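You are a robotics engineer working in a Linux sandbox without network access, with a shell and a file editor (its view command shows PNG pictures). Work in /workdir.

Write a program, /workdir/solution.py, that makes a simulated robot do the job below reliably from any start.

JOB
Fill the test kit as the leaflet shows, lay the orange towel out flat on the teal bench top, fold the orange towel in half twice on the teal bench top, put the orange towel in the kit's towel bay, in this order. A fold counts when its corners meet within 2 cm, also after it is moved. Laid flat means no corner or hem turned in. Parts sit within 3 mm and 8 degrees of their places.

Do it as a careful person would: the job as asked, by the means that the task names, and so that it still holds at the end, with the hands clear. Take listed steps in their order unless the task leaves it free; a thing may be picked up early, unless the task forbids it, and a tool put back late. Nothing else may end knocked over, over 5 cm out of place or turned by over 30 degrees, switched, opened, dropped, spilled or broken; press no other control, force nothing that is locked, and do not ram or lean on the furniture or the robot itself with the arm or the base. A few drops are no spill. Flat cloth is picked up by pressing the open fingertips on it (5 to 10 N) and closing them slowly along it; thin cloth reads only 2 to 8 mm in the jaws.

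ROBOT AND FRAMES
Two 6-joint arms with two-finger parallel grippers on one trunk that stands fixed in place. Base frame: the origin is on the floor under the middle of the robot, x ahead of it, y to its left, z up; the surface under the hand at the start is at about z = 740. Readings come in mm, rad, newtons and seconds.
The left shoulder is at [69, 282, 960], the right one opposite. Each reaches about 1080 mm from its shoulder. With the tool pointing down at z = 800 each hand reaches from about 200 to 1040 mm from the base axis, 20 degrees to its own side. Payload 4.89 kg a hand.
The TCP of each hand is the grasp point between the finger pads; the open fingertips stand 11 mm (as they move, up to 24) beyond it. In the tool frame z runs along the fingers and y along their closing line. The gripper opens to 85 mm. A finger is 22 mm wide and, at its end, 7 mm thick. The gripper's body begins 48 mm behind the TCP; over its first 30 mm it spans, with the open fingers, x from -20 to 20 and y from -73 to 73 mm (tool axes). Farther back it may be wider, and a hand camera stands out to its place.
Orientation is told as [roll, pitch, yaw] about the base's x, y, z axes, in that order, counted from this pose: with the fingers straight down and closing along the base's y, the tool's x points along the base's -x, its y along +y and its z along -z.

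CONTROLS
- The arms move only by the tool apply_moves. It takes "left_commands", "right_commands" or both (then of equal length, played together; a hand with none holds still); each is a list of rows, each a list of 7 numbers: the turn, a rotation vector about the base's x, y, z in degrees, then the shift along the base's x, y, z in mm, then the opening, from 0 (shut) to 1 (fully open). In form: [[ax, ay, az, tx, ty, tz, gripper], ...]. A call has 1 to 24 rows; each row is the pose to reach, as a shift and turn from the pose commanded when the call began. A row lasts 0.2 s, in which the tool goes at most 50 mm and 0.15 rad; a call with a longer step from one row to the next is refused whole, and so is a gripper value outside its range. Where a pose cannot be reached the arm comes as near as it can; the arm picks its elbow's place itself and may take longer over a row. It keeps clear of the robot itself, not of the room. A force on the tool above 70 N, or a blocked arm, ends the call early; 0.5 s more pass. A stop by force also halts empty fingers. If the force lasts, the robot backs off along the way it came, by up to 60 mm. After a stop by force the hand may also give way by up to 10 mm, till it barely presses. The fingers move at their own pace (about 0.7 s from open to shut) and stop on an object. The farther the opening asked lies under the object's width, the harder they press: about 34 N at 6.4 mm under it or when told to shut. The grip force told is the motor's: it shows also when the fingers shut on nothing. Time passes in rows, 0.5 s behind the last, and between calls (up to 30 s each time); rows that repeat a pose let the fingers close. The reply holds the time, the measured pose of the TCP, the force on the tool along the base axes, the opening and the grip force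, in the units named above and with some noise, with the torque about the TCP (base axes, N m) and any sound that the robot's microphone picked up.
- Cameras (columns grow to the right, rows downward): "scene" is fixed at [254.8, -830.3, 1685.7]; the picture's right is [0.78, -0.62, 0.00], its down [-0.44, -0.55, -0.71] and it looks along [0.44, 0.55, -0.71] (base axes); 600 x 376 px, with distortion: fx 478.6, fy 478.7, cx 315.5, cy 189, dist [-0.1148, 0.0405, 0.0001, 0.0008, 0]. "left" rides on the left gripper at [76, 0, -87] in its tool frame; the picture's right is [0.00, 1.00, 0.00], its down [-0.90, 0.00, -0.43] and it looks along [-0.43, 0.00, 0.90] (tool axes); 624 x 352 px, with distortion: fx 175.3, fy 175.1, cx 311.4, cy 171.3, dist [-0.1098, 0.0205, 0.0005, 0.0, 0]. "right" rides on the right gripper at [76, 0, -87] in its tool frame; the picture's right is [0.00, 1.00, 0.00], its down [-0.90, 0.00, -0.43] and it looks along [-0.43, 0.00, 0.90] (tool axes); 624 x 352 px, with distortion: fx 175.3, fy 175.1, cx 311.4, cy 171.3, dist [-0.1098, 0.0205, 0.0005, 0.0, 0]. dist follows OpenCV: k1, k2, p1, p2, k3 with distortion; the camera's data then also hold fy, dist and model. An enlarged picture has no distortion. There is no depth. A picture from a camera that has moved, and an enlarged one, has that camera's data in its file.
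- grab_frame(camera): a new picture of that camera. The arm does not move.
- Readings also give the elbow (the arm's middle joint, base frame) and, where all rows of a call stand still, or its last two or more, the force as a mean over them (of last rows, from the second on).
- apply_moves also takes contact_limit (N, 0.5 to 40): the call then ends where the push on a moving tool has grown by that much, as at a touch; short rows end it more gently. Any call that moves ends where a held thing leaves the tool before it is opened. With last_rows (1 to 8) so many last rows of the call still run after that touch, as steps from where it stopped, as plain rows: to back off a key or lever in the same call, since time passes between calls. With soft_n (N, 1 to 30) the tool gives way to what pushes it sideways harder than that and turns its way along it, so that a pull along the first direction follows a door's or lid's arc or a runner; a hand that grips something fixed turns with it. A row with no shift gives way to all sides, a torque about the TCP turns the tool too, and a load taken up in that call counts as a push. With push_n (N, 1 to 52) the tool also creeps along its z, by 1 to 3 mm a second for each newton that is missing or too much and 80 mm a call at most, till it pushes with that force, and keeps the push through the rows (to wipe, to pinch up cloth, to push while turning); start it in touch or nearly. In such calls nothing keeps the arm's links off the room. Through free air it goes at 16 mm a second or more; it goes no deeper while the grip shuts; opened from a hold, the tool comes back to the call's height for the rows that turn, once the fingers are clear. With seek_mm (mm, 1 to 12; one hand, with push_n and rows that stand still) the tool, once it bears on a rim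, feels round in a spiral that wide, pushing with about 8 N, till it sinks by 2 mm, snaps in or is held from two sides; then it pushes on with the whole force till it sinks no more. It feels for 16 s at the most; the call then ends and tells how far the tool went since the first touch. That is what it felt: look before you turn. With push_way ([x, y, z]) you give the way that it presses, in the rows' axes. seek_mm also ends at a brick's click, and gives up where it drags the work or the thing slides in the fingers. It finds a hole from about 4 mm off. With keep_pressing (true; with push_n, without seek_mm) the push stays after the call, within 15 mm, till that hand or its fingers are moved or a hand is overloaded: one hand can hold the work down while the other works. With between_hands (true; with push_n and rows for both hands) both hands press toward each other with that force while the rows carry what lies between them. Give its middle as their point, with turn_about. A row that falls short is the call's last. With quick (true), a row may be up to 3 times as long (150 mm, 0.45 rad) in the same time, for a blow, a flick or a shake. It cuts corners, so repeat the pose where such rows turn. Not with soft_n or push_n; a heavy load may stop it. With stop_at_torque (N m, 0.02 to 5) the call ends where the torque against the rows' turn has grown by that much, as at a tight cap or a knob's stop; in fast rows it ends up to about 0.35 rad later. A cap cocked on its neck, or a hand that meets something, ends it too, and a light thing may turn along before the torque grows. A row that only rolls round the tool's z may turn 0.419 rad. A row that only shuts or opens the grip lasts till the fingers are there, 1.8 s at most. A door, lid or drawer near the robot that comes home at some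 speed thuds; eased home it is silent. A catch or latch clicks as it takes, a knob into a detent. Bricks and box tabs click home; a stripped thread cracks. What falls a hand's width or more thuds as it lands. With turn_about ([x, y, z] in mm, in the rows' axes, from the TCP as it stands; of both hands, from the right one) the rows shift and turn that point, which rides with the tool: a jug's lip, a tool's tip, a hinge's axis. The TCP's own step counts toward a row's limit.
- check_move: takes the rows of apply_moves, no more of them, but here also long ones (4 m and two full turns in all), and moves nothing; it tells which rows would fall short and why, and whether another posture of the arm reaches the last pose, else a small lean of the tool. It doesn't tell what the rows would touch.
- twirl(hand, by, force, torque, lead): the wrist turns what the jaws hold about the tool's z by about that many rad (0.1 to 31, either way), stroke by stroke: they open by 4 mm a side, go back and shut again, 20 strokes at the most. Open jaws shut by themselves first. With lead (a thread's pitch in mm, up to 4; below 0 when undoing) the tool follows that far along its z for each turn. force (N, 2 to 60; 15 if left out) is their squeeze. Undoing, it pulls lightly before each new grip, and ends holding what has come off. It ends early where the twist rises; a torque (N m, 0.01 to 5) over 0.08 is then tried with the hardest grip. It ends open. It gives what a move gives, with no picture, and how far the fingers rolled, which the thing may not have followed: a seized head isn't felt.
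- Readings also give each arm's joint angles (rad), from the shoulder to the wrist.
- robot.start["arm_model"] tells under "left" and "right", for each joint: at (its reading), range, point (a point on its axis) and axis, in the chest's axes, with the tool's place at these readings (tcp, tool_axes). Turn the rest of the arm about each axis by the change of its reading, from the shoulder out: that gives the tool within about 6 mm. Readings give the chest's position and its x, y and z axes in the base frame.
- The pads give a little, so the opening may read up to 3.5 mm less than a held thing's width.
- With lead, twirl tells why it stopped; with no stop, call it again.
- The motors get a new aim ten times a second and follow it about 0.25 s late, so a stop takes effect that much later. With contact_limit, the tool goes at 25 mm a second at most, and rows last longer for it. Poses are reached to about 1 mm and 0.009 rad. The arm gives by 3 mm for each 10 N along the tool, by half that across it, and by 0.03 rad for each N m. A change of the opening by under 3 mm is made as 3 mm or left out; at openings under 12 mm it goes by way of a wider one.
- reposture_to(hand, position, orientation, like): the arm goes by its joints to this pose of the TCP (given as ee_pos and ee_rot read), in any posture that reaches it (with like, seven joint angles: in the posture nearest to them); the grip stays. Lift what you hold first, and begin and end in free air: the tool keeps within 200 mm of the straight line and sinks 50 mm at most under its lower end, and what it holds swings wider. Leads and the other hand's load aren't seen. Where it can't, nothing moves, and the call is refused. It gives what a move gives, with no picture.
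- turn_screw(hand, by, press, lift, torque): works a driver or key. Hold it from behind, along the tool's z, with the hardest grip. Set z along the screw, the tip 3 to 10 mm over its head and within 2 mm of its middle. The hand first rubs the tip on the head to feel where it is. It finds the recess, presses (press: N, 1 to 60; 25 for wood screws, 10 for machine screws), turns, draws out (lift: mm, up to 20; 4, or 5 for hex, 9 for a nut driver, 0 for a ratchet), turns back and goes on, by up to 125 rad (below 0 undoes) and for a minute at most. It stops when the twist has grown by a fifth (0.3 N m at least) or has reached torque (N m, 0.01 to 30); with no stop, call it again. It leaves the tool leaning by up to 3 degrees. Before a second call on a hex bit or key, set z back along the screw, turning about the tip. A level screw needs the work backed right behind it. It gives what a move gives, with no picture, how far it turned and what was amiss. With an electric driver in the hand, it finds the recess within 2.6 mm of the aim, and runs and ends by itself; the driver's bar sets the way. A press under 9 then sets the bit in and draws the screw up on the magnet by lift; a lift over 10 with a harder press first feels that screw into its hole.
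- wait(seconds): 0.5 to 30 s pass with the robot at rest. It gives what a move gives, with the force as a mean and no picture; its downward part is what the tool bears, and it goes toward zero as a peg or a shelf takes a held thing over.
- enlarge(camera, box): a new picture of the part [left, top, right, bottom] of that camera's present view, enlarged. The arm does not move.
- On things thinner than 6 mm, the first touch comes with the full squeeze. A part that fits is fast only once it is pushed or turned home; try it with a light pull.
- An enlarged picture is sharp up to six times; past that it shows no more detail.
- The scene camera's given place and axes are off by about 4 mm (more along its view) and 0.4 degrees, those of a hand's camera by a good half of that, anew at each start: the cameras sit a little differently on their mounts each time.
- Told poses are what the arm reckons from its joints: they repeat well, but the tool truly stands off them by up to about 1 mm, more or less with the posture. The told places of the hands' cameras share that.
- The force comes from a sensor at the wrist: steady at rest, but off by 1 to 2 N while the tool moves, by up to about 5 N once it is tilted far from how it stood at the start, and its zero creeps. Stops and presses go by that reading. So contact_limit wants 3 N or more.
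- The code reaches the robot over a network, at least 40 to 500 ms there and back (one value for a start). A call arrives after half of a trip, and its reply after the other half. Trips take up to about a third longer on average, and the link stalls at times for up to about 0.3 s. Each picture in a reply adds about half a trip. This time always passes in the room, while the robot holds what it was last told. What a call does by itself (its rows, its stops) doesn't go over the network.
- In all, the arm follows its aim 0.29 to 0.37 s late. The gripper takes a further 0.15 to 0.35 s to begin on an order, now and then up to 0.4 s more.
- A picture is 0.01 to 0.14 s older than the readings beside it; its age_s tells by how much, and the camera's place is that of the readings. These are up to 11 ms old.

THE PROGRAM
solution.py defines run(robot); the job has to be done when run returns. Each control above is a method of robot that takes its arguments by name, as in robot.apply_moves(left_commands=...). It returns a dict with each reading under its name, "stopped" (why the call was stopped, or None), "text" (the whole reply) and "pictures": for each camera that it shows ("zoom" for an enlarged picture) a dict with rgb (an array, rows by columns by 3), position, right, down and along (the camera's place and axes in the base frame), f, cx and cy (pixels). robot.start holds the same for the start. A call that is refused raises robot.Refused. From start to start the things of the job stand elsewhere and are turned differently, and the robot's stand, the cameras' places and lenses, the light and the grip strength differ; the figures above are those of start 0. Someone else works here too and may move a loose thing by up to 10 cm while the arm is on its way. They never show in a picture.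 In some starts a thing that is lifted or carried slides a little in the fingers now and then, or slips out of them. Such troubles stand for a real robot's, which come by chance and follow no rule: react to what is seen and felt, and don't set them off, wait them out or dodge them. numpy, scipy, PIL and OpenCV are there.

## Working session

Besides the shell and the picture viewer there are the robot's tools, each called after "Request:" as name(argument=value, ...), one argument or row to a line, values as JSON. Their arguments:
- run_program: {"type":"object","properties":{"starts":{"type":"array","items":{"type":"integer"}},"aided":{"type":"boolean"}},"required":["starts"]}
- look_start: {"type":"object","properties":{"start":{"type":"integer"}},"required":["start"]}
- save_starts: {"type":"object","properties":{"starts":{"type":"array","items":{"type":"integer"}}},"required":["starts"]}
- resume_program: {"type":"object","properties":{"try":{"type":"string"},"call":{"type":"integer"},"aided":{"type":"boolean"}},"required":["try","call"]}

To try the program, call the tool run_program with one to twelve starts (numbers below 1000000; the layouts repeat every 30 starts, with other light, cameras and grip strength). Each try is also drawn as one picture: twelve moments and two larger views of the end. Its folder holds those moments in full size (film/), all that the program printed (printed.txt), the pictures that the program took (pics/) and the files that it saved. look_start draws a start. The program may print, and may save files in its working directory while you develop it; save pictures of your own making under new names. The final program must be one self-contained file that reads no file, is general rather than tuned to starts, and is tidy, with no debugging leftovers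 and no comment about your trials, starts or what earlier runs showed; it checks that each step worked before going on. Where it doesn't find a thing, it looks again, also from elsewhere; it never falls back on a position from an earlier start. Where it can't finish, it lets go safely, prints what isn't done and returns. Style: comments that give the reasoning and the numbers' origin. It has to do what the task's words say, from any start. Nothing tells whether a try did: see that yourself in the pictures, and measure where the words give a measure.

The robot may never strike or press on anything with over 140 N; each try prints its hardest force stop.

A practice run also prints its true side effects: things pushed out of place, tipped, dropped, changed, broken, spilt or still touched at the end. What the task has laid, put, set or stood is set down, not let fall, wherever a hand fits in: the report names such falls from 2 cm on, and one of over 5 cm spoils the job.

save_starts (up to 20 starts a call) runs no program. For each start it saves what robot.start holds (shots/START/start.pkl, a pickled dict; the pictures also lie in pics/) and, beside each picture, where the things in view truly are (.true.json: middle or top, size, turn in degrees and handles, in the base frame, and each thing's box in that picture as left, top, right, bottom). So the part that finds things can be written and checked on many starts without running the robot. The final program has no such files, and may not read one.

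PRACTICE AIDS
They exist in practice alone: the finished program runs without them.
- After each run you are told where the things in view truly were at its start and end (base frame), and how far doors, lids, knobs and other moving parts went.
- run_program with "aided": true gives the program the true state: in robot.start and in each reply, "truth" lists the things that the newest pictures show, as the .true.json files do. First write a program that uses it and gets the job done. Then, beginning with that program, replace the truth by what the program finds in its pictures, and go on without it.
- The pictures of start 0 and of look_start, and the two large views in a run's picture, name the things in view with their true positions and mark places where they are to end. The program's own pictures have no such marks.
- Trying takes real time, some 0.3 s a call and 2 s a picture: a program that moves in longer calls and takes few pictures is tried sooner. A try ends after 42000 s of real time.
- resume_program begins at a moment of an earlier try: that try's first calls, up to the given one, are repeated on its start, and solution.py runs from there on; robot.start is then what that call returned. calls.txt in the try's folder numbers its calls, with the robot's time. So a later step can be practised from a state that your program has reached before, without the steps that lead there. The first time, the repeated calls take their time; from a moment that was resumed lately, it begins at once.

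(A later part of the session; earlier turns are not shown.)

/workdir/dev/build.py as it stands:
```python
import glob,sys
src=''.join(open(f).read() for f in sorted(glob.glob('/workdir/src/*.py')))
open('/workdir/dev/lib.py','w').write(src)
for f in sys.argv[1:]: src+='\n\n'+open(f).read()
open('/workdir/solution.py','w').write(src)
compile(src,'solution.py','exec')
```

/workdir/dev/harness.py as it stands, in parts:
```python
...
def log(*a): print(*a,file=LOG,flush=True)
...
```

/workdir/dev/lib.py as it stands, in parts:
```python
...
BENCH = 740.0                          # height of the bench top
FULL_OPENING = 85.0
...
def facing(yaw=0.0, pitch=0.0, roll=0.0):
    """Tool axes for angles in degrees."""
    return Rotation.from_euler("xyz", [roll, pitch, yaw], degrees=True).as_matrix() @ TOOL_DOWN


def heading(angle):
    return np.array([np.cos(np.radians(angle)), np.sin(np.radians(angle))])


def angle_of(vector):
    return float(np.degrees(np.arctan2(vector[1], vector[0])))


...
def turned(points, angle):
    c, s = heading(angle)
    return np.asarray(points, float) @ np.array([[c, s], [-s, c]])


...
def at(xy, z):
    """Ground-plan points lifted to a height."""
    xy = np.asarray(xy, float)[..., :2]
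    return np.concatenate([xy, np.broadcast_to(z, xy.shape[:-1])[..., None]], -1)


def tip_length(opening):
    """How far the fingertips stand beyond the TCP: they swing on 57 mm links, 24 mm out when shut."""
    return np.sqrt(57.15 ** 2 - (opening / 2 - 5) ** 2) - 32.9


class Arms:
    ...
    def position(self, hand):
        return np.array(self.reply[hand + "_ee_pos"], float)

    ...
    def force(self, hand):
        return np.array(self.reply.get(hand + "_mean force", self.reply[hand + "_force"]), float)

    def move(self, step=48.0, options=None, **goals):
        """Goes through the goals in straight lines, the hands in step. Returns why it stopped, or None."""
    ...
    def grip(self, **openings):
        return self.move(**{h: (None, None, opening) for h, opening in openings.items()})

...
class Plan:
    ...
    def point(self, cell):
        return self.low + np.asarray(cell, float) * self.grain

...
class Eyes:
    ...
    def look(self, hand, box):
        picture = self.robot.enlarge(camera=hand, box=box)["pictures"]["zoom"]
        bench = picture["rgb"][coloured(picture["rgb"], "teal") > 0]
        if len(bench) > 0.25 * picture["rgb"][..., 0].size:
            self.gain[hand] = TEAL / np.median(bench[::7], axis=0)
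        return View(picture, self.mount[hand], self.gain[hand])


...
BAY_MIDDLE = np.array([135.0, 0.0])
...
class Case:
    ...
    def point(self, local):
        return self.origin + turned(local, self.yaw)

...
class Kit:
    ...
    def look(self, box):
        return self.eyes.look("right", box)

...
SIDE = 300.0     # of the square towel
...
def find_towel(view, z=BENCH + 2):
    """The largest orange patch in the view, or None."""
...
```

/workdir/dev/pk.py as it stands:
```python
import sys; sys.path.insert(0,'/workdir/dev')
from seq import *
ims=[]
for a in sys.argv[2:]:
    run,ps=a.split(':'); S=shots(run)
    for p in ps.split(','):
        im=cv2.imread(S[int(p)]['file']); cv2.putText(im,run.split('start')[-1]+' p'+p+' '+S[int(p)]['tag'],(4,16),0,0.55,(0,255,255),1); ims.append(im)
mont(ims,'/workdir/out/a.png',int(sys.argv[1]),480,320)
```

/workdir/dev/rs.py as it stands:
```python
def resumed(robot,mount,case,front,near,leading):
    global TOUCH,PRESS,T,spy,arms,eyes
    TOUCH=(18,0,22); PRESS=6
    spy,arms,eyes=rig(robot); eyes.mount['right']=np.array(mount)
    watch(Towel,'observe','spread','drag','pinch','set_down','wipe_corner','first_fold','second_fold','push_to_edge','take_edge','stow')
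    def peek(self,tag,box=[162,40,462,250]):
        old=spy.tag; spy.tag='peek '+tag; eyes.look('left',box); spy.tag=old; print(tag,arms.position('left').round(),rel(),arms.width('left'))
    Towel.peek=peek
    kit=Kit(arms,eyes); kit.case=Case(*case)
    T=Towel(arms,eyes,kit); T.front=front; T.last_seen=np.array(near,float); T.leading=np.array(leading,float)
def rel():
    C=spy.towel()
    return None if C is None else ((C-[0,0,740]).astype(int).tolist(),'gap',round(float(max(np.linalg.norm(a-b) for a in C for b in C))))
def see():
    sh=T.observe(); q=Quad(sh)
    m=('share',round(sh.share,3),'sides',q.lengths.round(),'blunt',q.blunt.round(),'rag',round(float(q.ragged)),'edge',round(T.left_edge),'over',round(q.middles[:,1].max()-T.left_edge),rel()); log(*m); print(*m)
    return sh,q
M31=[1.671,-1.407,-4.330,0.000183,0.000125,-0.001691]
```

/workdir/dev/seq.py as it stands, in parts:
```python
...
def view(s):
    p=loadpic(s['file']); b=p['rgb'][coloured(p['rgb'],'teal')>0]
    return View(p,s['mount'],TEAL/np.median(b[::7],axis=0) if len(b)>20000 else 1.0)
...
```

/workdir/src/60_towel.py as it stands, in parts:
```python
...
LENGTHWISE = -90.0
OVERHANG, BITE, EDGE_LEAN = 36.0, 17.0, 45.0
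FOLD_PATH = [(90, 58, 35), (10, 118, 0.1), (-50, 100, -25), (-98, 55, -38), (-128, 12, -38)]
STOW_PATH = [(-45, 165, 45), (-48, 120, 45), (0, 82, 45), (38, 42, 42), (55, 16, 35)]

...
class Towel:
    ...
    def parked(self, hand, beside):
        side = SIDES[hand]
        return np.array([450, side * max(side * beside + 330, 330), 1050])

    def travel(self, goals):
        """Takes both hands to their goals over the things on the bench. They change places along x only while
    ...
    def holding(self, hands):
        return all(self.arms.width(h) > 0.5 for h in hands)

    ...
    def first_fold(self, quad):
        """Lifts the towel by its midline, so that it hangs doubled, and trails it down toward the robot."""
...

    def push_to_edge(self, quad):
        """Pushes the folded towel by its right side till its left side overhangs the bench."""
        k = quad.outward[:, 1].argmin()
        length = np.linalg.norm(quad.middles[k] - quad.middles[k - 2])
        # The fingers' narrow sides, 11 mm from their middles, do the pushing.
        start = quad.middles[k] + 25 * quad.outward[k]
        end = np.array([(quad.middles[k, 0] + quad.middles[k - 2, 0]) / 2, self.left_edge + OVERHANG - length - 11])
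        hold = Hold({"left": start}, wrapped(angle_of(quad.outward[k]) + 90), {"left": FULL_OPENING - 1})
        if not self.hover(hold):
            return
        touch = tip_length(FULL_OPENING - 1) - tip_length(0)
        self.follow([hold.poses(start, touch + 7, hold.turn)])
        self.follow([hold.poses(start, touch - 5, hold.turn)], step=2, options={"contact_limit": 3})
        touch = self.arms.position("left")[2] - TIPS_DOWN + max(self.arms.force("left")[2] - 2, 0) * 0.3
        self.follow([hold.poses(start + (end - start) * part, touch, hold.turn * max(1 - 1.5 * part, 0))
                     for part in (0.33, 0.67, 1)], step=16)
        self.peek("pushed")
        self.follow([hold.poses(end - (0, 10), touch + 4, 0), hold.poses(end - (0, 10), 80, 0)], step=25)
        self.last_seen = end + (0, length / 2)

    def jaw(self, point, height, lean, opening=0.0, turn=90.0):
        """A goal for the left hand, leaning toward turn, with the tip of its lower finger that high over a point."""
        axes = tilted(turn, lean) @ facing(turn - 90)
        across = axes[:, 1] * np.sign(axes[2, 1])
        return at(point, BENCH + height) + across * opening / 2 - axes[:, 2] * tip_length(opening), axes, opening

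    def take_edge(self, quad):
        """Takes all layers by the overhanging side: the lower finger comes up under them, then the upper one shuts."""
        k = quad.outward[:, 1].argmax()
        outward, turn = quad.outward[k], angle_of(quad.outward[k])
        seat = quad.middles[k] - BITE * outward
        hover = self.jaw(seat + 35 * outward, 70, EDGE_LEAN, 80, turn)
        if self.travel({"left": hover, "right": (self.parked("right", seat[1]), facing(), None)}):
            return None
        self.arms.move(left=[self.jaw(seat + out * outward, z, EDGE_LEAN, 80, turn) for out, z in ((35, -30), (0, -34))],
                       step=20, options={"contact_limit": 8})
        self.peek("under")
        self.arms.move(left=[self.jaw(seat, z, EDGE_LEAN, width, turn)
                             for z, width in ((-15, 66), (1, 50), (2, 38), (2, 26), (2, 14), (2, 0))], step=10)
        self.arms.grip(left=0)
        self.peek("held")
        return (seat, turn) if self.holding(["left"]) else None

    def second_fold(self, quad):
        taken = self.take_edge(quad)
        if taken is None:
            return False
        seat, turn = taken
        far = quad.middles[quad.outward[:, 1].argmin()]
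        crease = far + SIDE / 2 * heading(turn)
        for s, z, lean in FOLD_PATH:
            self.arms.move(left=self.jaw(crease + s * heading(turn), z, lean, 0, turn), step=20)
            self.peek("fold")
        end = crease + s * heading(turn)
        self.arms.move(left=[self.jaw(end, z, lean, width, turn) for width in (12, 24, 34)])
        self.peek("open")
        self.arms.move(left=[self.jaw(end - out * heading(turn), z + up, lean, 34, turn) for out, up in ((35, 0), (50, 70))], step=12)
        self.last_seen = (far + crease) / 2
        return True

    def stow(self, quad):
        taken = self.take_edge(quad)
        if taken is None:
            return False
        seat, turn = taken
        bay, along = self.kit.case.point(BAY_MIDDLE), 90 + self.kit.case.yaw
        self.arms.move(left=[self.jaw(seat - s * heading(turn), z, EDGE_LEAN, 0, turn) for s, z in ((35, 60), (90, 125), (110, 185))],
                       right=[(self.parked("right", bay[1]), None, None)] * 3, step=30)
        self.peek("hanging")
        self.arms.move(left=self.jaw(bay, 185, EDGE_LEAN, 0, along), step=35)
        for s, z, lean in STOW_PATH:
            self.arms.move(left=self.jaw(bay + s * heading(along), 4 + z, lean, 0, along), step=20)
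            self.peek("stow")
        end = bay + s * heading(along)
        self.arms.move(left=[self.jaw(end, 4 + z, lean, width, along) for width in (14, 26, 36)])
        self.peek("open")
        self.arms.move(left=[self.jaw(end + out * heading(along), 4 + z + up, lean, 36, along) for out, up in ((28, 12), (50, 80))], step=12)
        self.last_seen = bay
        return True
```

View /workdir/out/a.png

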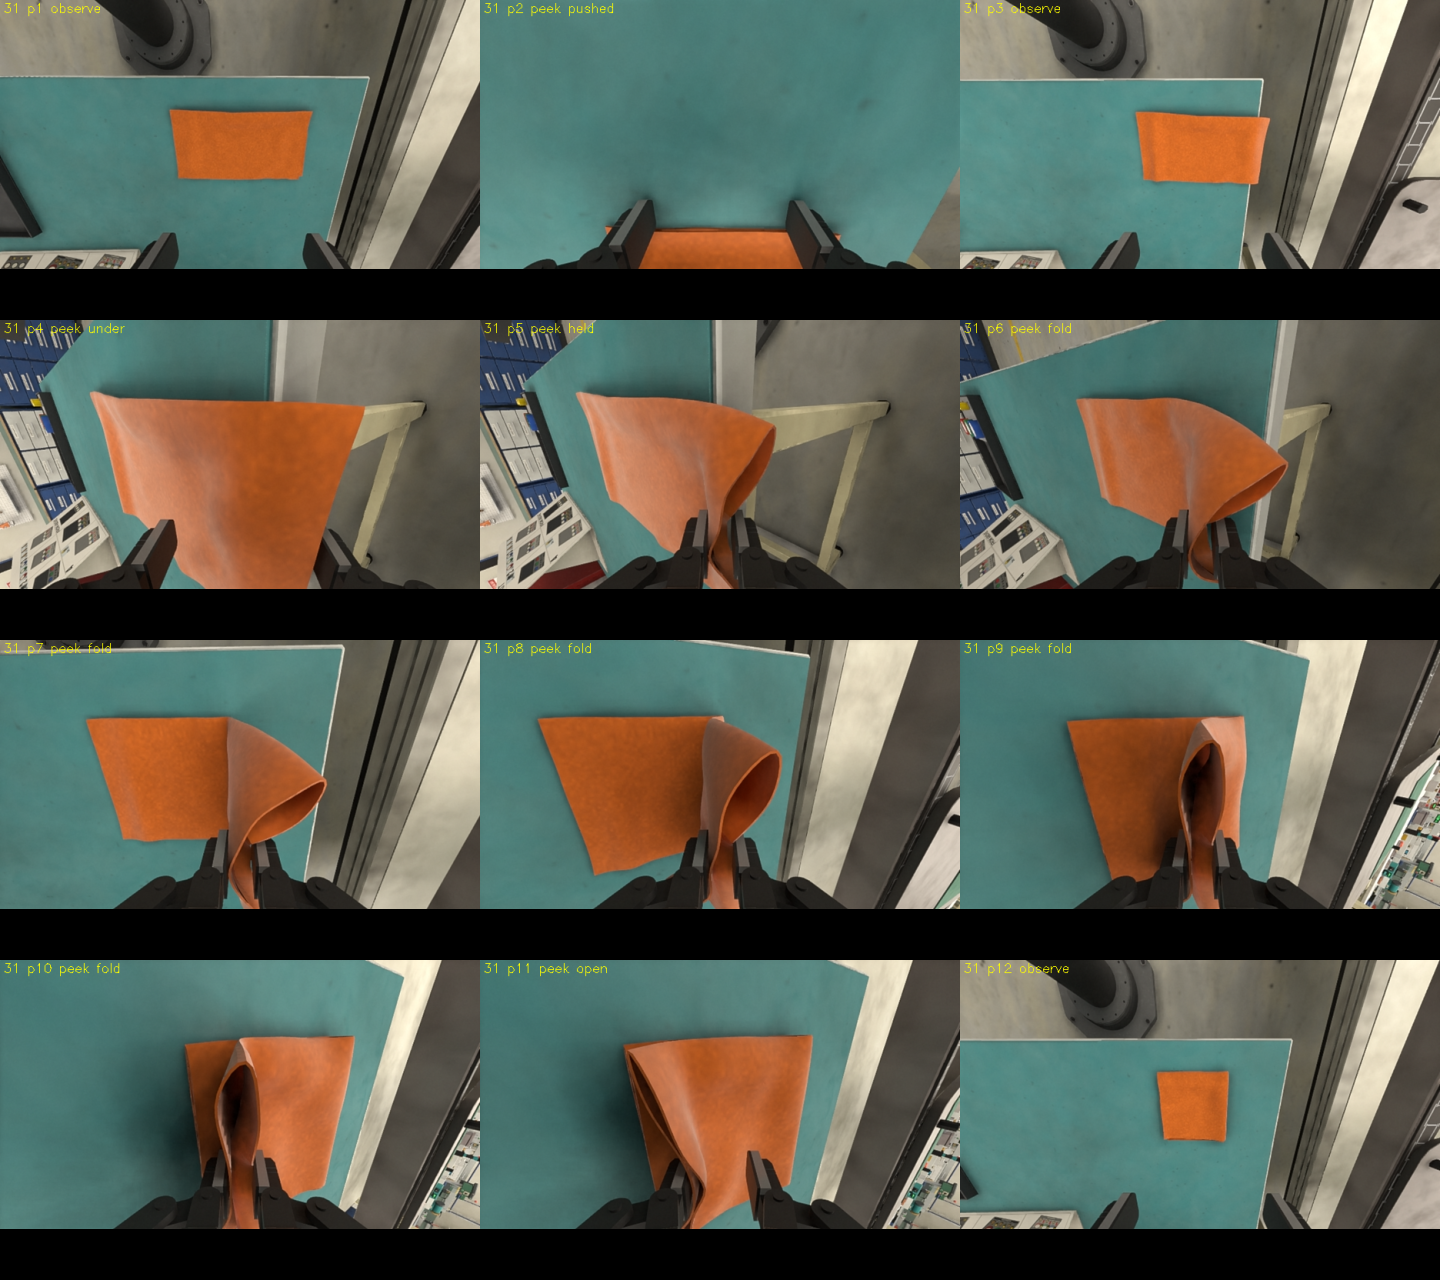

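```bash
cd /workdir
python3 dev/pk.py 3 runs/021_start31:13,14,15,16,17,18,19,20,21,22,23,24
```

```text
(no output)
```

View /workdir/out/a.png

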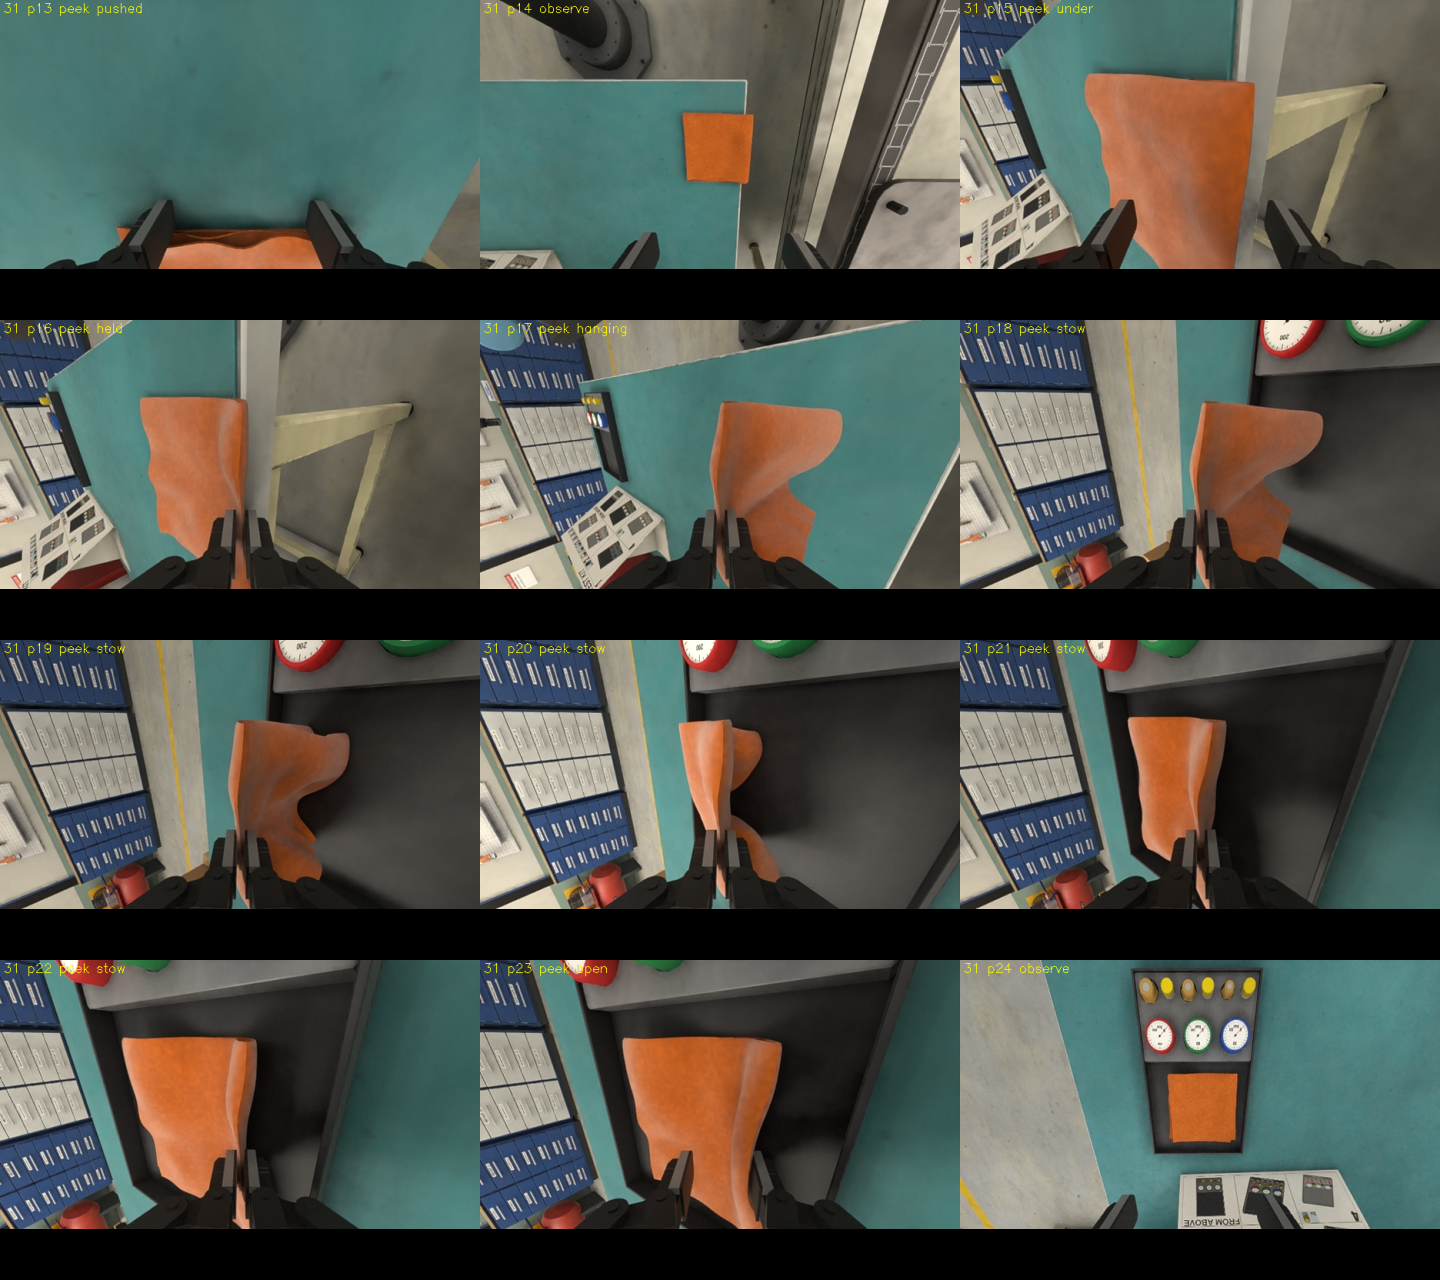

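```bash
cd /workdir
python3 - <<'E'
s=open('src/60_towel.py').read()
i=s.index("    def push_to_edge"); j=s.index("    def jaw(")
s=s[:i]+'''    def push_to_edge(self, quad, about_turn=False):
        """Pushes the folded towel with the open fingertips, which skim the bench, till it overhangs the left edge."""
        k = (quad.outward[:, 1] * (1 if about_turn else -1)).argmax()
        centre, first = quad.middles.mean(0), angle_of(-quad.outward[k])
        length = np.linalg.norm(quad.middles[k] - quad.middles[k - 2])
        # The fingers push with their narrow sides, 11 mm from their middles.
        behind = length / 2 + 11
        course = [(centre - 14 * heading(first), first)]
        if about_turn:
            course += [(centre + TURN_RADIUS * (heading(a - 90) - heading(first - 90)), a) for a in np.linspace(first, 90, 13)]
        last, turn = course[-1]
        end = np.array([last[0], self.left_edge + OVERHANG - length / 2])
        course += [(last + (end - last) * part, turn + (90 - turn) * min(1.5 * part, 1)) for part in np.arange(1, 7) / 6]

        def station(middle, turn, height):
            return at(middle - behind * heading(turn), height), facing(turn), FULL_OPENING

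        touch = BENCH + tip_length(FULL_OPENING)
        if self.travel({"left": station(*course[0], 850), "right": (self.parked("right", centre[1]), facing(), None)}):
            return
        self.arms.move(left=station(*course[0], touch + 7))
        self.arms.move(left=station(*course[0], touch - 5), step=2, options={"contact_limit": 3})
        # The arm gives by 0.3 mm for each newton.
        touch = self.arms.position("left")[2] + 0.3 * max(self.arms.force("left")[2], 0) + 0.2
        stations = [station(*pose, touch) for pose in course[1:]]
        while stations and self.arms.move(left=stations, step=16):
            gaps = [np.linalg.norm(place - self.arms.position("left")) for place, _, _ in stations]
            stations = stations[np.argmin(gaps) + 1:]
        self.peek("pushed")
        self.arms.move(left=[station(end - (0, 10), 90, height) for height in (touch + 3, 840)], step=25)
        self.last_seen = end

'''+s[j:]
i=s.index("    def take_edge"); j=s.index("    def stow(")
s=s[:i]+'''    def take_edge(self, quad, aside):
        """Takes all layers by the overhanging side: the lower finger comes up under them, then the upper one shuts."""
        k = quad.outward[:, 1].argmax()
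        outward, turn = quad.outward[k], angle_of(quad.outward[k])
        brink = quad.middles[k] + (self.left_edge - quad.middles[k, 1]) * outward + aside * heading(turn - 90)

        def stations(path):
            return [self.jaw(brink + out * outward, z, EDGE_LEAN, width, turn) for out, z, width in path]

        if self.travel({"left": stations([(48, 70, 84)])[0], "right": (self.parked("right", brink[1]), facing(), None)}):
            return None
        self.arms.move(left=stations([(48, -15, 84)]), step=30)
        self.arms.move(left=stations([(35, -32, 84), (5, -32, 84)]), step=20, options={"contact_limit": 8})
        self.peek("under")
        # The hem sticks to the pad, so the finger swings outward as it rises, to keep the cloth straight.
        self.arms.move(left=stations(SCOOP), step=8)
        self.peek("scooped")
        self.arms.move(left=stations([(*SCOOP[-1][:2], width) for width in (38, 26, 14, 0)]))
        self.arms.grip(left=0)
        self.peek("held")
        return (brink + SCOOP[-1][0] * outward, turn) if self.holding(["left"]) else None

    def second_fold(self, quad):
        taken = self.take_edge(quad, ASIDE[0])
        if taken is None:
            return False
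        seat, turn = taken
        outward = heading(turn)
        far = seat + ((quad.middles[quad.outward[:, 1].argmin()] - seat) @ outward) * outward

        def stations(path):
            return [self.jaw(far + s * outward, z, lean, width, turn) for s, z, lean, width in path]

        self.arms.move(left=stations([(240, 58, 35, 0), (160, 118, 0.1, 0)]), step=20)
        # The lying half may have slid meanwhile; from up here its end is in plain view.
        shape = find_towel(self.eyes.look("left", [162, 40, 462, 250]), BENCH + 3)
        if shape is not None:
            offsets = turned(shape.outline - far, -turn)
            end = offsets[(np.abs(offsets[:, 0]) < 25) & (np.abs(offsets[:, 1]) < 50), 0]
            far = far + (np.median(end) if len(end) > 40 else 0) * outward
            log('far end moved', np.median(end), len(end))
        self.arms.move(left=stations([(100, 100, -25, 0), (52, 55, -38, 0)]), step=20)
        self.peek("fold")
        self.arms.move(left=stations([(24, 12, -38, 0)]), step=20)
        self.peek("fold")
        self.arms.move(left=stations([(24, 12, -38, width) for width in (14, 24, 34)]))
        self.arms.move(left=stations([(-11, 12, -38, 34), (-26, 82, -38, 34)]), step=12)
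        self.last_seen = far + SIDE / 4 * outward
        return True

'''+s[j:]
s=s.replace('''        taken = self.take_edge(quad)
        if taken is None:
            return False
        seat, turn = taken
        bay, along = self.kit.case.point(BAY_MIDDLE), 90 + self.kit.case.yaw''','''        taken = self.take_edge(quad, -ASIDE[1])
        if taken is None:
            return False
        seat, turn = taken
        bay, along = self.kit.case.point(BAY_MIDDLE - (ASIDE[1], 0)), 90 + self.kit.case.yaw''')
s=s.replace('''OVERHANG, BITE, EDGE_LEAN = 36.0, 17.0, 45.0
FOLD_PATH = [(90, 58, 35), (10, 118, 0.1), (-50, 100, -25), (-98, 55, -38), (-128, 12, -38)]
''','''OVERHANG, EDGE_LEAN, TURN_RADIUS = 28.0, 45.0, 90.0
SCOOP = [(12, -20, 76), (13, -10, 64), (9, 5, 50)]
ASIDE = (12, 15)
''')
open('src/60_towel.py','w').write(s)
E
cat > dev/x11.py <<'E'
def run(robot):
    resumed(robot,M31,((437,-297),0),306,(497,-25),(0,-1))
    try:
        sh,q=see(); T.first_fold(q)
        for step in (T.second_fold,T.stow):
            sh,q=see()
            for n in range(2):
                T.push_to_edge(q,step==T.stow and n==0); sh,q=see()
                if q.middles[:,1].max()-T.left_edge>18: break
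            if not step(q): break
        sh,q=see()
    except Exception: print(traceback.format_exc())
E
python3 dev/build.py dev/harness.py dev/rs.py dev/x11.py;  python3 dev/mock2.py 3 | cut -c1-100; grep -A6 "push_to_edge Quad True" /tmp/mock/log.txt | cut -c1-150
```

```text
share 0.991 sides [298. 297. 298. 298.] blunt [1. 1. 0. 1.] rag 1 edge 603 over -480 ([[345, -175, 1
share 0.502 sides [298. 150. 298. 150.] blunt [1. 1. 1. 1.] rag 0 edge 623 over -125 ([[370, 200, 1]
LOW left [444.93131578 175.02750098 745.22623911]
LOW left [444.93131578 342.02750098 745.4       ]
pushed [445. 342. 745.] ([[370, 360, 1], [370, 360, 1], [370, 360, 1], [370, 360, 1]], 'gap', 0) 85.
share 0.503 sides [299. 150. 299. 150.] blunt [1. 1. 1. 1.] rag 1 edge 623 over 36 ([[370, 360, 1], 
LOW left [456.97839608 605.88114136 745.23339327]
under [457. 606. 745.] ([[370, 360, 1], [370, 360, 1], [370, 360, 1], [370, 360, 1]], 'gap', 0) 84.0
scooped [457. 629. 777.] ([[370, 360, 1], [370, 360, 1], [370, 360, 1], [370, 360, 1]], 'gap', 0) 50
held [457. 649. 762.] ([[370, 360, 1], [370, 360, 1], [370, 360, 1], [370, 360, 1]], 'gap', 0) 6.0
fold [457. 397. 814.] ([[370, 360, 1], [370, 360, 1], [370, 360, 1], [370, 360, 1]], 'gap', 0) 6.0
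fold [457. 369. 771.] ([[370, 360, 1], [370, 360, 1], [370, 360, 1], [370, 360, 1]], 'gap', 0) 6.0
share 0.253 sides [150. 150. 150. 150.] blunt [1. 1. 1. 1.] rag 1 edge 624 over -114 ([[370, 360, 1]
LOW left [445.16512223 535.21496746 745.22623911]
LOW left [495.42935977 318.09713931 745.4       ]
LOW left [625.05947615 479.38189669 745.4       ]
LOW left [625.05947615 491.22556622 745.4       ]
pushed [625. 491. 745.] ([[370, 508, 1], [370, 508, 1], [370, 508, 1], [370, 508, 1]], 'gap', 0) 85.
share 0.254 sides [151. 150. 150. 151.] blunt [1. 1. 1. 1.] rag 1 edge 622 over 36 ([[370, 508, 1], 
LOW left [430.10109909 605.05943075 745.23339327]
under [430. 605. 745.] ([[370, 508, 1], [370, 508, 1], [370, 508, 1], [370, 508, 1]], 'gap', 0) 84.0
scooped [430. 628. 777.] ([[370, 508, 1], [370, 508, 1], [370, 508, 1], [370, 508, 1]], 'gap', 0) 50
held [430. 648. 762.] ([[370, 508, 1], [370, 508, 1], [370, 508, 1], [370, 508, 1]], 'gap', 0) 6.0
hanging [430. 538. 942.] ([[370, 508, 1], [370, 508, 1], [370, 508, 1], [370, 508, 1]], 'gap', 0) 6.
stow [ 557. -325.  926.] ([[370, 508, 1], [370, 508, 1], [370, 508, 1], [370, 508, 1]], 'gap', 0) 6.
stow [ 557. -328.  881.] ([[370, 508, 1], [370, 508, 1], [370, 508, 1], [370, 508, 1]], 'gap', 0) 6.
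stow [ 557. -280.  843.] ([[370, 508, 1], [370, 508, 1], [370, 508, 1], [370, 508, 1]], 'gap', 0) 6.
stow [ 557. -243.  804.] ([[370, 508, 1], [370, 508, 1], [370, 508, 1], [370, 508, 1]], 'gap', 0) 6.
stow [ 557. -228.  780.] ([[370, 508, 1], [370, 508, 1], [370, 508, 1], [370, 508, 1]], 'gap', 0) 6.
open [ 557. -244.  789.] ([[500, -370, 1], [500, -370, 1], [500, -370, 1], [500, -370, 1]], 'gap', 0
share 0.257 sides [151. 151. 151. 151.] blunt [1. 1. 1. 1.] rag 1 edge 622 over -840 ([[500, -370, 1
mock time 123 state 5
push_to_edge Quad True 
  #40 t67.7 r1 n14 L[445.2, 535.2, 850.0] F[0, 0, 0] w85.0 R[450.0, -330.0, 1050.0] F[0, 0, 0] w85.0  
  #41 t68.8 r1 n2 L[445.2, 535.2, 757.2] F[0, 0, 0] w85.0  
  #42 t70.7 r1 n6 contact_limit=3 L[445.2, 535.2, 745.2] F[0, 0, 0] w85.0  
  #43 t76.2 r1 n24 L[495.4, 318.1, 745.4] F[0, 0, 0] w85.0  
  #44 t81.7 r1 n24 L[625.1, 479.4, 745.4] F[0, 0, 0] w85.0  
  #45 t82.6 r1 n1 L[625.1, 491.2, 745.4] F[0, 0, 0] w85.0  
```

Request:
resume_program(
  try="017_start31",
  call=160,
  aided=true,
)

```text
start 31: the program ran to its end; ended at 395 s after 76 calls; force stops 0; side effects: none; picture: runs/022_start31/film.png
truly, at the start (base frame, mm): blue test gauge middle [652.0, 85.0, 755.0], turned 90.0 degrees; green test gauge middle [481.0, -119.0, 755.0], turned 121.0 degrees; red test gauge middle [544.0, -23.0, 755.0], turned -175.0 degrees; small test adapter middle [346.0, 92.0, 756.0], turned -11.0 degrees; test coupling middle [366.0, -61.0, 758.0], turned 129.0 degrees; medium test adapter middle [457.0, 152.0, 756.0], turned -38.0 degrees; test coupling middle [673.0, -120.0, 758.0], turned 51.0 degrees; large test adapter middle [436.0, -20.0, 756.0], turned -87.0 degrees; test coupling middle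 [429.0, 61.0, 758.0], turned 89.0 degrees; orange towel middle [522.0, 233.0, 755.0], its own corners [[570.0, 243.0, 741.0], [613.0, 189.0, 746.0], [436.0, 221.0, 741.0], [513.0, 322.0, 744.0]], 30% lying open; teal bench top top [650.0, 30.0, 740.0], turned -90.0 degrees; kit's towel bay top [572.0, -295.0, 744.0], turned -90.0 degrees; test kit leaflet middle [830.0, -134.0, 873.0], turned -88.0 degrees; test kit case middle [508.0, -295.0, 754.0], turned -90.0 degrees
truly, at the end (base frame, mm): blue test gauge middle [437.0, -230.0, 767.0], turned -91.0 degrees; green test gauge middle [437.0, -297.0, 767.0], turned -89.0 degrees; red test gauge middle [437.0, -365.0, 767.0], turned -93.0 degrees; small test adapter middle [373.0, -245.0, 768.0], turned 25.0 degrees; test coupling middle [373.0, -346.0, 770.0], turned 129.0 degrees; medium test adapter middle [373.0, -312.0, 768.0], turned -39.0 degrees; test coupling middle [372.0, -280.0, 770.0], turned 49.0 degrees; large test adapter middle [373.0, -380.0, 768.0], turned -89.0 degrees; test coupling middle [373.0, -213.0, 770.0], turned 89.0 degrees; orange towel middle [568.0, -297.0, 748.0], its own corners [[494.0, -219.0, 747.0], [496.0, -223.0, 745.0], [506.0, -234.0, 758.0], [503.0, -233.0, 748.0]], 27% lying open; teal bench top top [650.0, 30.0, 740.0], turned -90.0 degrees; kit's towel bay top [572.0, -298.0, 744.0], turned -90.0 degrees; test kit case middle [508.0, -298.0, 754.0], turned -90.0 degrees; test kit leaflet middle [830.0, -134.0, 873.0], turned -88.0 degrees
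3]], 'gap', 302)
pushed [434. 349. 752.] ([[510, 359, 3], [506, 360, 1], [515, 639, -16], [519, 641, 0]], 'gap', 282) 84.7
share 0.484 sides [146. 286. 150. 294.] blunt [3. 0. 3. 1.] rag 5 edge 628 over 23 ([[510, 355, 3], [506, 356, 1], [515, 639, -16], [519, 641, 0]], 'gap', 286)
under [451. 610. 745.] ([[510, 355, 3], [506, 356, 1], [515, 639, -16], [519, 641, 0]], 'gap', 286) 84.7
scooped [452. 634. 777.] ([[510, 355, 3], [506, 356, 1], [513, 650, 3], [517, 642, 6]], 'gap', 295) 49.9
held [454. 653. 762.] ([[510, 355, 3], [506, 356, 1], [514, 652, 7], [518, 644, 9]], 'gap', 297) 2.9
fold [437. 397. 814.] ([[510, 355, 3], [506, 356, 1], [497, 394, 56], [495, 387, 48]], 'gap', 67) 2.4
fold [435. 370. 771.] ([[509, 351, 3], [506, 355, 1], [497, 374, 26], [498, 366, 11]], 'gap', 35) 2.4
share 0.261 sides [151. 150. 156. 153.] blunt [3. 3. 1. 9.] rag 8 edge 629 over -118 ([[509, 351, 3], [506, 355, 1], [496, 367, 16], [499, 366, 4]], 'gap', 24)
pushed [613. 494. 752.] ([[539, 653, -7], [542, 647, -11], [551, 640, 16], [549, 641, 4]], 'gap', 29) 84.7
share 0.262 sides [157. 153. 152. 150.] blunt [ 1. 11.  1.  4.] rag 6 edge 629 over 27 ([[539, 653, -7], [542, 647, -11], [551, 640, 16], [549, 640, 4]], 'gap', 29)
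under [600. 613. 745.] ([[539, 653, -7], [542, 647, -11], [551, 640, 16], [549, 640, 4]], 'gap', 29) 84.7
scooped [601. 636. 778.] ([[539, 653, 10], [543, 650, 3], [551, 635, 19], [548, 638, 7]], 'gap', 23) 49.9
held [601. 656. 763.] ([[539, 657, 14], [544, 654, 6], [551, 640, 22], [549, 644, 10]], 'gap', 22) 4.4
hanging [600. 545. 942.] ([[541, 551, 189], [543, 546, 184], [550, 528, 196], [547, 530, 190]], 'gap', 26) 4.0
stow [ 558. -325.  926.] ([[499, -320, 172], [500, -324, 168], [507, -343, 180], [505, -341, 174]], 'gap', 26) 4.0
stow [ 557. -328.  881.] ([[498, -322, 128], [500, -326, 123], [507, -345, 135], [504, -343, 129]], 'gap', 26) 4.0
stow [ 557. -279.  843.] ([[500, -271, 87], [502, -276, 83], [507, -296, 97], [505, -293, 90]], 'gap', 28) 4.0
stow [ 557. -242.  804.] ([[502, -231, 44], [504, -235, 39], [507, -259, 56], [505, -256, 50]], 'gap', 31) 4.0
stow [ 557. -228.  780.] ([[496, -223, 27], [501, -224, 19], [507, -244, 33], [505, -236, 23]], 'gap', 25) 4.0
open [ 557. -243.  789.] ([[496, -227, 30], [499, -226, 21], [506, -242, 29], [504, -237, 22]], 'gap', 19) 36.1
share 0.283 sides [159. 158. 156. 163.] blunt [12.  2.  3.  1.] rag 10 edge 629 over -845 ([[494, -219, 7], [496, -223, 5], [506, -234, 18], [503, -233, 8]], 'gap', 22)
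```

```bash
cd /workdir; R=$(ls -d runs/022*); cut -c1-190 $R/printed.txt | head -12; grep -E "^\s+#[0-9]+ t|far end" $R/log.txt | sed -n '11,70p' | cut -c1-130; python3 dev/pk.py 4 $R:2,3,4,5,6,7,8,9,10,11,12,13,14,15,16,17,18,19,20,21,22,23; python3 -c "
import cv2;im=cv2.imread('out/a.png');cv2.imwrite('out/a.png',cv2.resize(im,None,fx=0.8,fy=0.8,interpolation=cv2.INTER_AREA))"
```

```text
share 0.963 sides [290. 293. 298. 293.] blunt [1. 2. 1. 2.] rag 2 edge 603 over -482 ([[651, -171, 1], [356, -177, 1], [344, 118, 6], [640, 123, 1]], 'gap', 422)
share 0.491 sides [145. 298. 149. 296.] blunt [0. 3. 4. 0.] rag 3 edge 630 over -104 ([[509, 222, 3], [505, 226, 1], [506, 524, 1], [510, 515, 3]], 'gap', 302)
pushed [434. 349. 752.] ([[510, 359, 3], [506, 360, 1], [515, 639, -16], [519, 641, 0]], 'gap', 282) 84.7
share 0.484 sides [146. 286. 150. 294.] blunt [3. 0. 3. 1.] rag 5 edge 628 over 23 ([[510, 355, 3], [506, 356, 1], [515, 639, -16], [519, 641, 0]], 'gap', 286)
under [451. 610. 745.] ([[510, 355, 3], [506, 356, 1], [515, 639, -16], [519, 641, 0]], 'gap', 286) 84.7
scooped [452. 634. 777.] ([[510, 355, 3], [506, 356, 1], [513, 650, 3], [517, 642, 6]], 'gap', 295) 49.9
held [454. 653. 762.] ([[510, 355, 3], [506, 356, 1], [514, 652, 7], [518, 644, 9]], 'gap', 297) 2.9
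fold [437. 397. 814.] ([[510, 355, 3], [506, 356, 1], [497, 394, 56], [495, 387, 48]], 'gap', 67) 2.4
fold [435. 370. 771.] ([[509, 351, 3], [506, 355, 1], [497, 374, 26], [498, 366, 11]], 'gap', 35) 2.4
share 0.261 sides [151. 150. 156. 153.] blunt [3. 3. 1. 9.] rag 8 edge 629 over -118 ([[509, 351, 3], [506, 355, 1], [496, 367, 16], [499, 366, 4]], 'gap', 24)
pushed [613. 494. 752.] ([[539, 653, -7], [542, 647, -11], [551, 640, 16], [549, 641, 4]], 'gap', 29) 84.7
share 0.262 sides [157. 153. 152. 150.] blunt [ 1. 11.  1.  4.] rag 6 edge 629 over 27 ([[539, 653, -7], [542, 647, -11], [551, 640, 16], [549, 640, 4]], 'gap', 29)
  #13 t292.3 r211 n14 L[431.0, 204.0, 849.9] F[-0.5, -0.2, 0.6] w84.7 R[449.8, -329.2, 1049.8] F[0.4, 0.4, -0.6] w84.7  
  #14 t293.6 r214 n2 L[431.7, 203.8, 757.5] F[-0.5, -0.4, 0.5] w84.7  
  #15 t295.3 r219 n6 contact_limit=3 L[431.3, 203.8, 751.1] F[-0.2, 0.3, 1.3] w84.7 stopped in row 5 (left hand): the force on the
  #16 t298.5 r246 n12 L[433.5, 349.3, 751.8] F[-0.5, -0.3, -0.1] w84.7  
  #18 t300.4 r257 n5 L[433.9, 339.7, 840.9] F[-0.2, -0.1, 0.1] w84.7  
  #19 t304.0 r266 n14 L[449.3, 509.0, 1080.5] F[-0.7, -0.2, -0.2] w84.7 R[449.8, -329.2, 1049.8] F[0.3, 0.5, -0.5] w84.7  
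  #21 t307.0 r275 n9 L[454.3, 652.9, 847.1] F[-1.9, -0.1, 1.5] w84.7 R[449.9, -329.1, 1049.8] F[0.4, 0.2, -0.4] w84.7  
  #22 t308.4 r278 n3 L[454.4, 653.0, 762.1] F[-1.3, -0.1, 1.7] w84.7  
  #23 t311.2 r287 n4 contact_limit=8 L[451.2, 609.9, 745.1] F[-1.6, 0.7, 1.8] w84.7  
  #25 t313.6 r307 n7 L[452.4, 633.7, 777.4] F[-1.1, 0.0, 1.0] w49.9  
  #27 t315.5 r327 n4 L[453.9, 653.4, 762.5] F[-1.2, -0.5, 3.7] w2.9  
  #28 t316.4 r338 n1 L[454.0, 653.3, 762.5] F[-1.5, -0.5, 3.7] w2.9  
  #30 t319.4 r376 n10 L[445.2, 520.1, 882.4] F[-0.7, -0.1, -0.4] w2.4  
far end moved -0.43735317458879164 100
  #32 t322.2 r411 n8 L[437.4, 397.1, 814.1] F[-0.1, 0.8, -1.0] w2.4  
  #34 t323.7 r431 n3 L[435.0, 369.5, 770.6] F[-0.2, 1.1, -1.2] w2.4  
  #36 t325.3 r452 n3 L[436.5, 383.5, 780.2] F[0.1, 1.1, -1.6] w34.3  
  #37 t327.9 r464 n9 L[432.4, 333.5, 850.5] F[0.2, 1.4, -1.4] w34.3  
  #38 t330.4 r470 n9 L[454.6, 434.9, 1080.1] F[-0.6, -0.5, 0.4] w84.7 R[449.9, -329.2, 1049.8] F[0.7, 0.4, -0.6] w84.7  
  #40 t334.6 r480 n15 L[438.8, 534.7, 849.4] F[-0.3, 0.0, 0.8] w84.7 R[449.9, -329.2, 1049.7] F[0.6, 0.2, -0.5] w84.7  
  #41 t335.8 r483 n2 L[438.7, 534.4, 757.9] F[-0.3, -0.3, 0.4] w84.7  
  #42 t337.5 r487 n6 contact_limit=3 L[439.1, 534.6, 750.8] F[-1.2, -0.2, 1.3] w84.7 stopped in row 6 (left hand): the force on th
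  #43 t343.1 r544 n24 L[480.5, 313.4, 751.1] F[-0.6, 0.1, 0.0] w84.7  
  #44 t348.7 r612 n24 L[612.9, 481.6, 751.4] F[-0.1, -0.2, 0.4] w84.7  
  #45 t349.6 r623 n1 L[613.4, 494.2, 751.5] F[-0.8, -0.4, 0.2] w84.7  
  #47 t351.6 r637 n5 L[613.5, 484.5, 840.4] F[-0.3, -0.1, 0.1] w84.7  
  #48 t355.1 r645 n14 L[628.1, 581.3, 1080.3] F[-0.3, -0.7, 0.5] w84.7 R[449.9, -329.2, 1049.8] F[0.0, 0.0, -0.7] w84.7  
  #50 t358.1 r654 n9 L[600.6, 655.1, 847.3] F[-1.8, 0.6, 1.8] w84.7 R[449.9, -329.1, 1049.8] F[0.1, -0.2, -0.5] w84.7  
  #51 t359.5 r658 n3 L[600.9, 655.4, 762.3] F[-1.3, 0.4, 1.6] w84.7  
  #52 t362.3 r665 n4 contact_limit=8 L[600.5, 612.6, 745.3] F[-1.3, 0.5, 1.3] w84.7  
  #54 t364.7 r683 n7 L[601.0, 636.0, 777.5] F[-2.1, 0.1, 1.3] w49.9  
  #56 t366.4 r708 n4 L[601.2, 655.4, 763.4] F[-1.6, -1.0, 7.8] w4.4  
  #57 t367.4 r725 n1 L[601.1, 655.5, 763.4] F[-1.6, -1.1, 7.5] w4.4  
  #59 t371.5 r787 n16 L[599.9, 545.0, 941.8] F[-1.6, 0.6, 1.2] w4.0 R[449.5, -625.9, 1049.8] F[0.1, 0.4, -0.2] w84.7  
  #61 t378.2 r856 n24 L[557.6, -279.1, 941.6] F[-2.0, 0.3, 1.6] w4.0  
  #62 t380.4 r872 n3 L[557.5, -325.0, 925.7] F[-1.4, 0.3, 1.6] w4.0  
  #64 t382.0 r886 n3 L[557.1, -327.5, 881.2] F[-1.0, 0.1, 1.5] w4.0  
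  #66 t383.8 r905 n4 L[556.7, -279.4, 843.2] F[-1.4, 0.2, 2.3] w4.0  
  #68 t385.3 r921 n3 L[556.9, -242.0, 803.7] F[-1.7, 0.2, 1.9] w4.0  
  #70 t386.7 r937 n2 L[557.1, -227.5, 779.6] F[-1.5, -0.5, 2.5] w4.0  
  #72 t388.2 r952 n3 L[556.7, -242.7, 789.0] F[-1.0, 0.6, 1.1] w36.1  
  #74 t391.0 r967 n9 L[557.2, -193.4, 869.3] F[-0.9, 0.2, 1.0] w36.1  
  #75 t394.7 r976 n15 L[449.9, 330.0, 1049.8] F[-0.9, -0.2, 0.5] w85.1 R[571.8, -296.2, 1079.9] F[0.2, 0.4, -0.5] w84.7  
```

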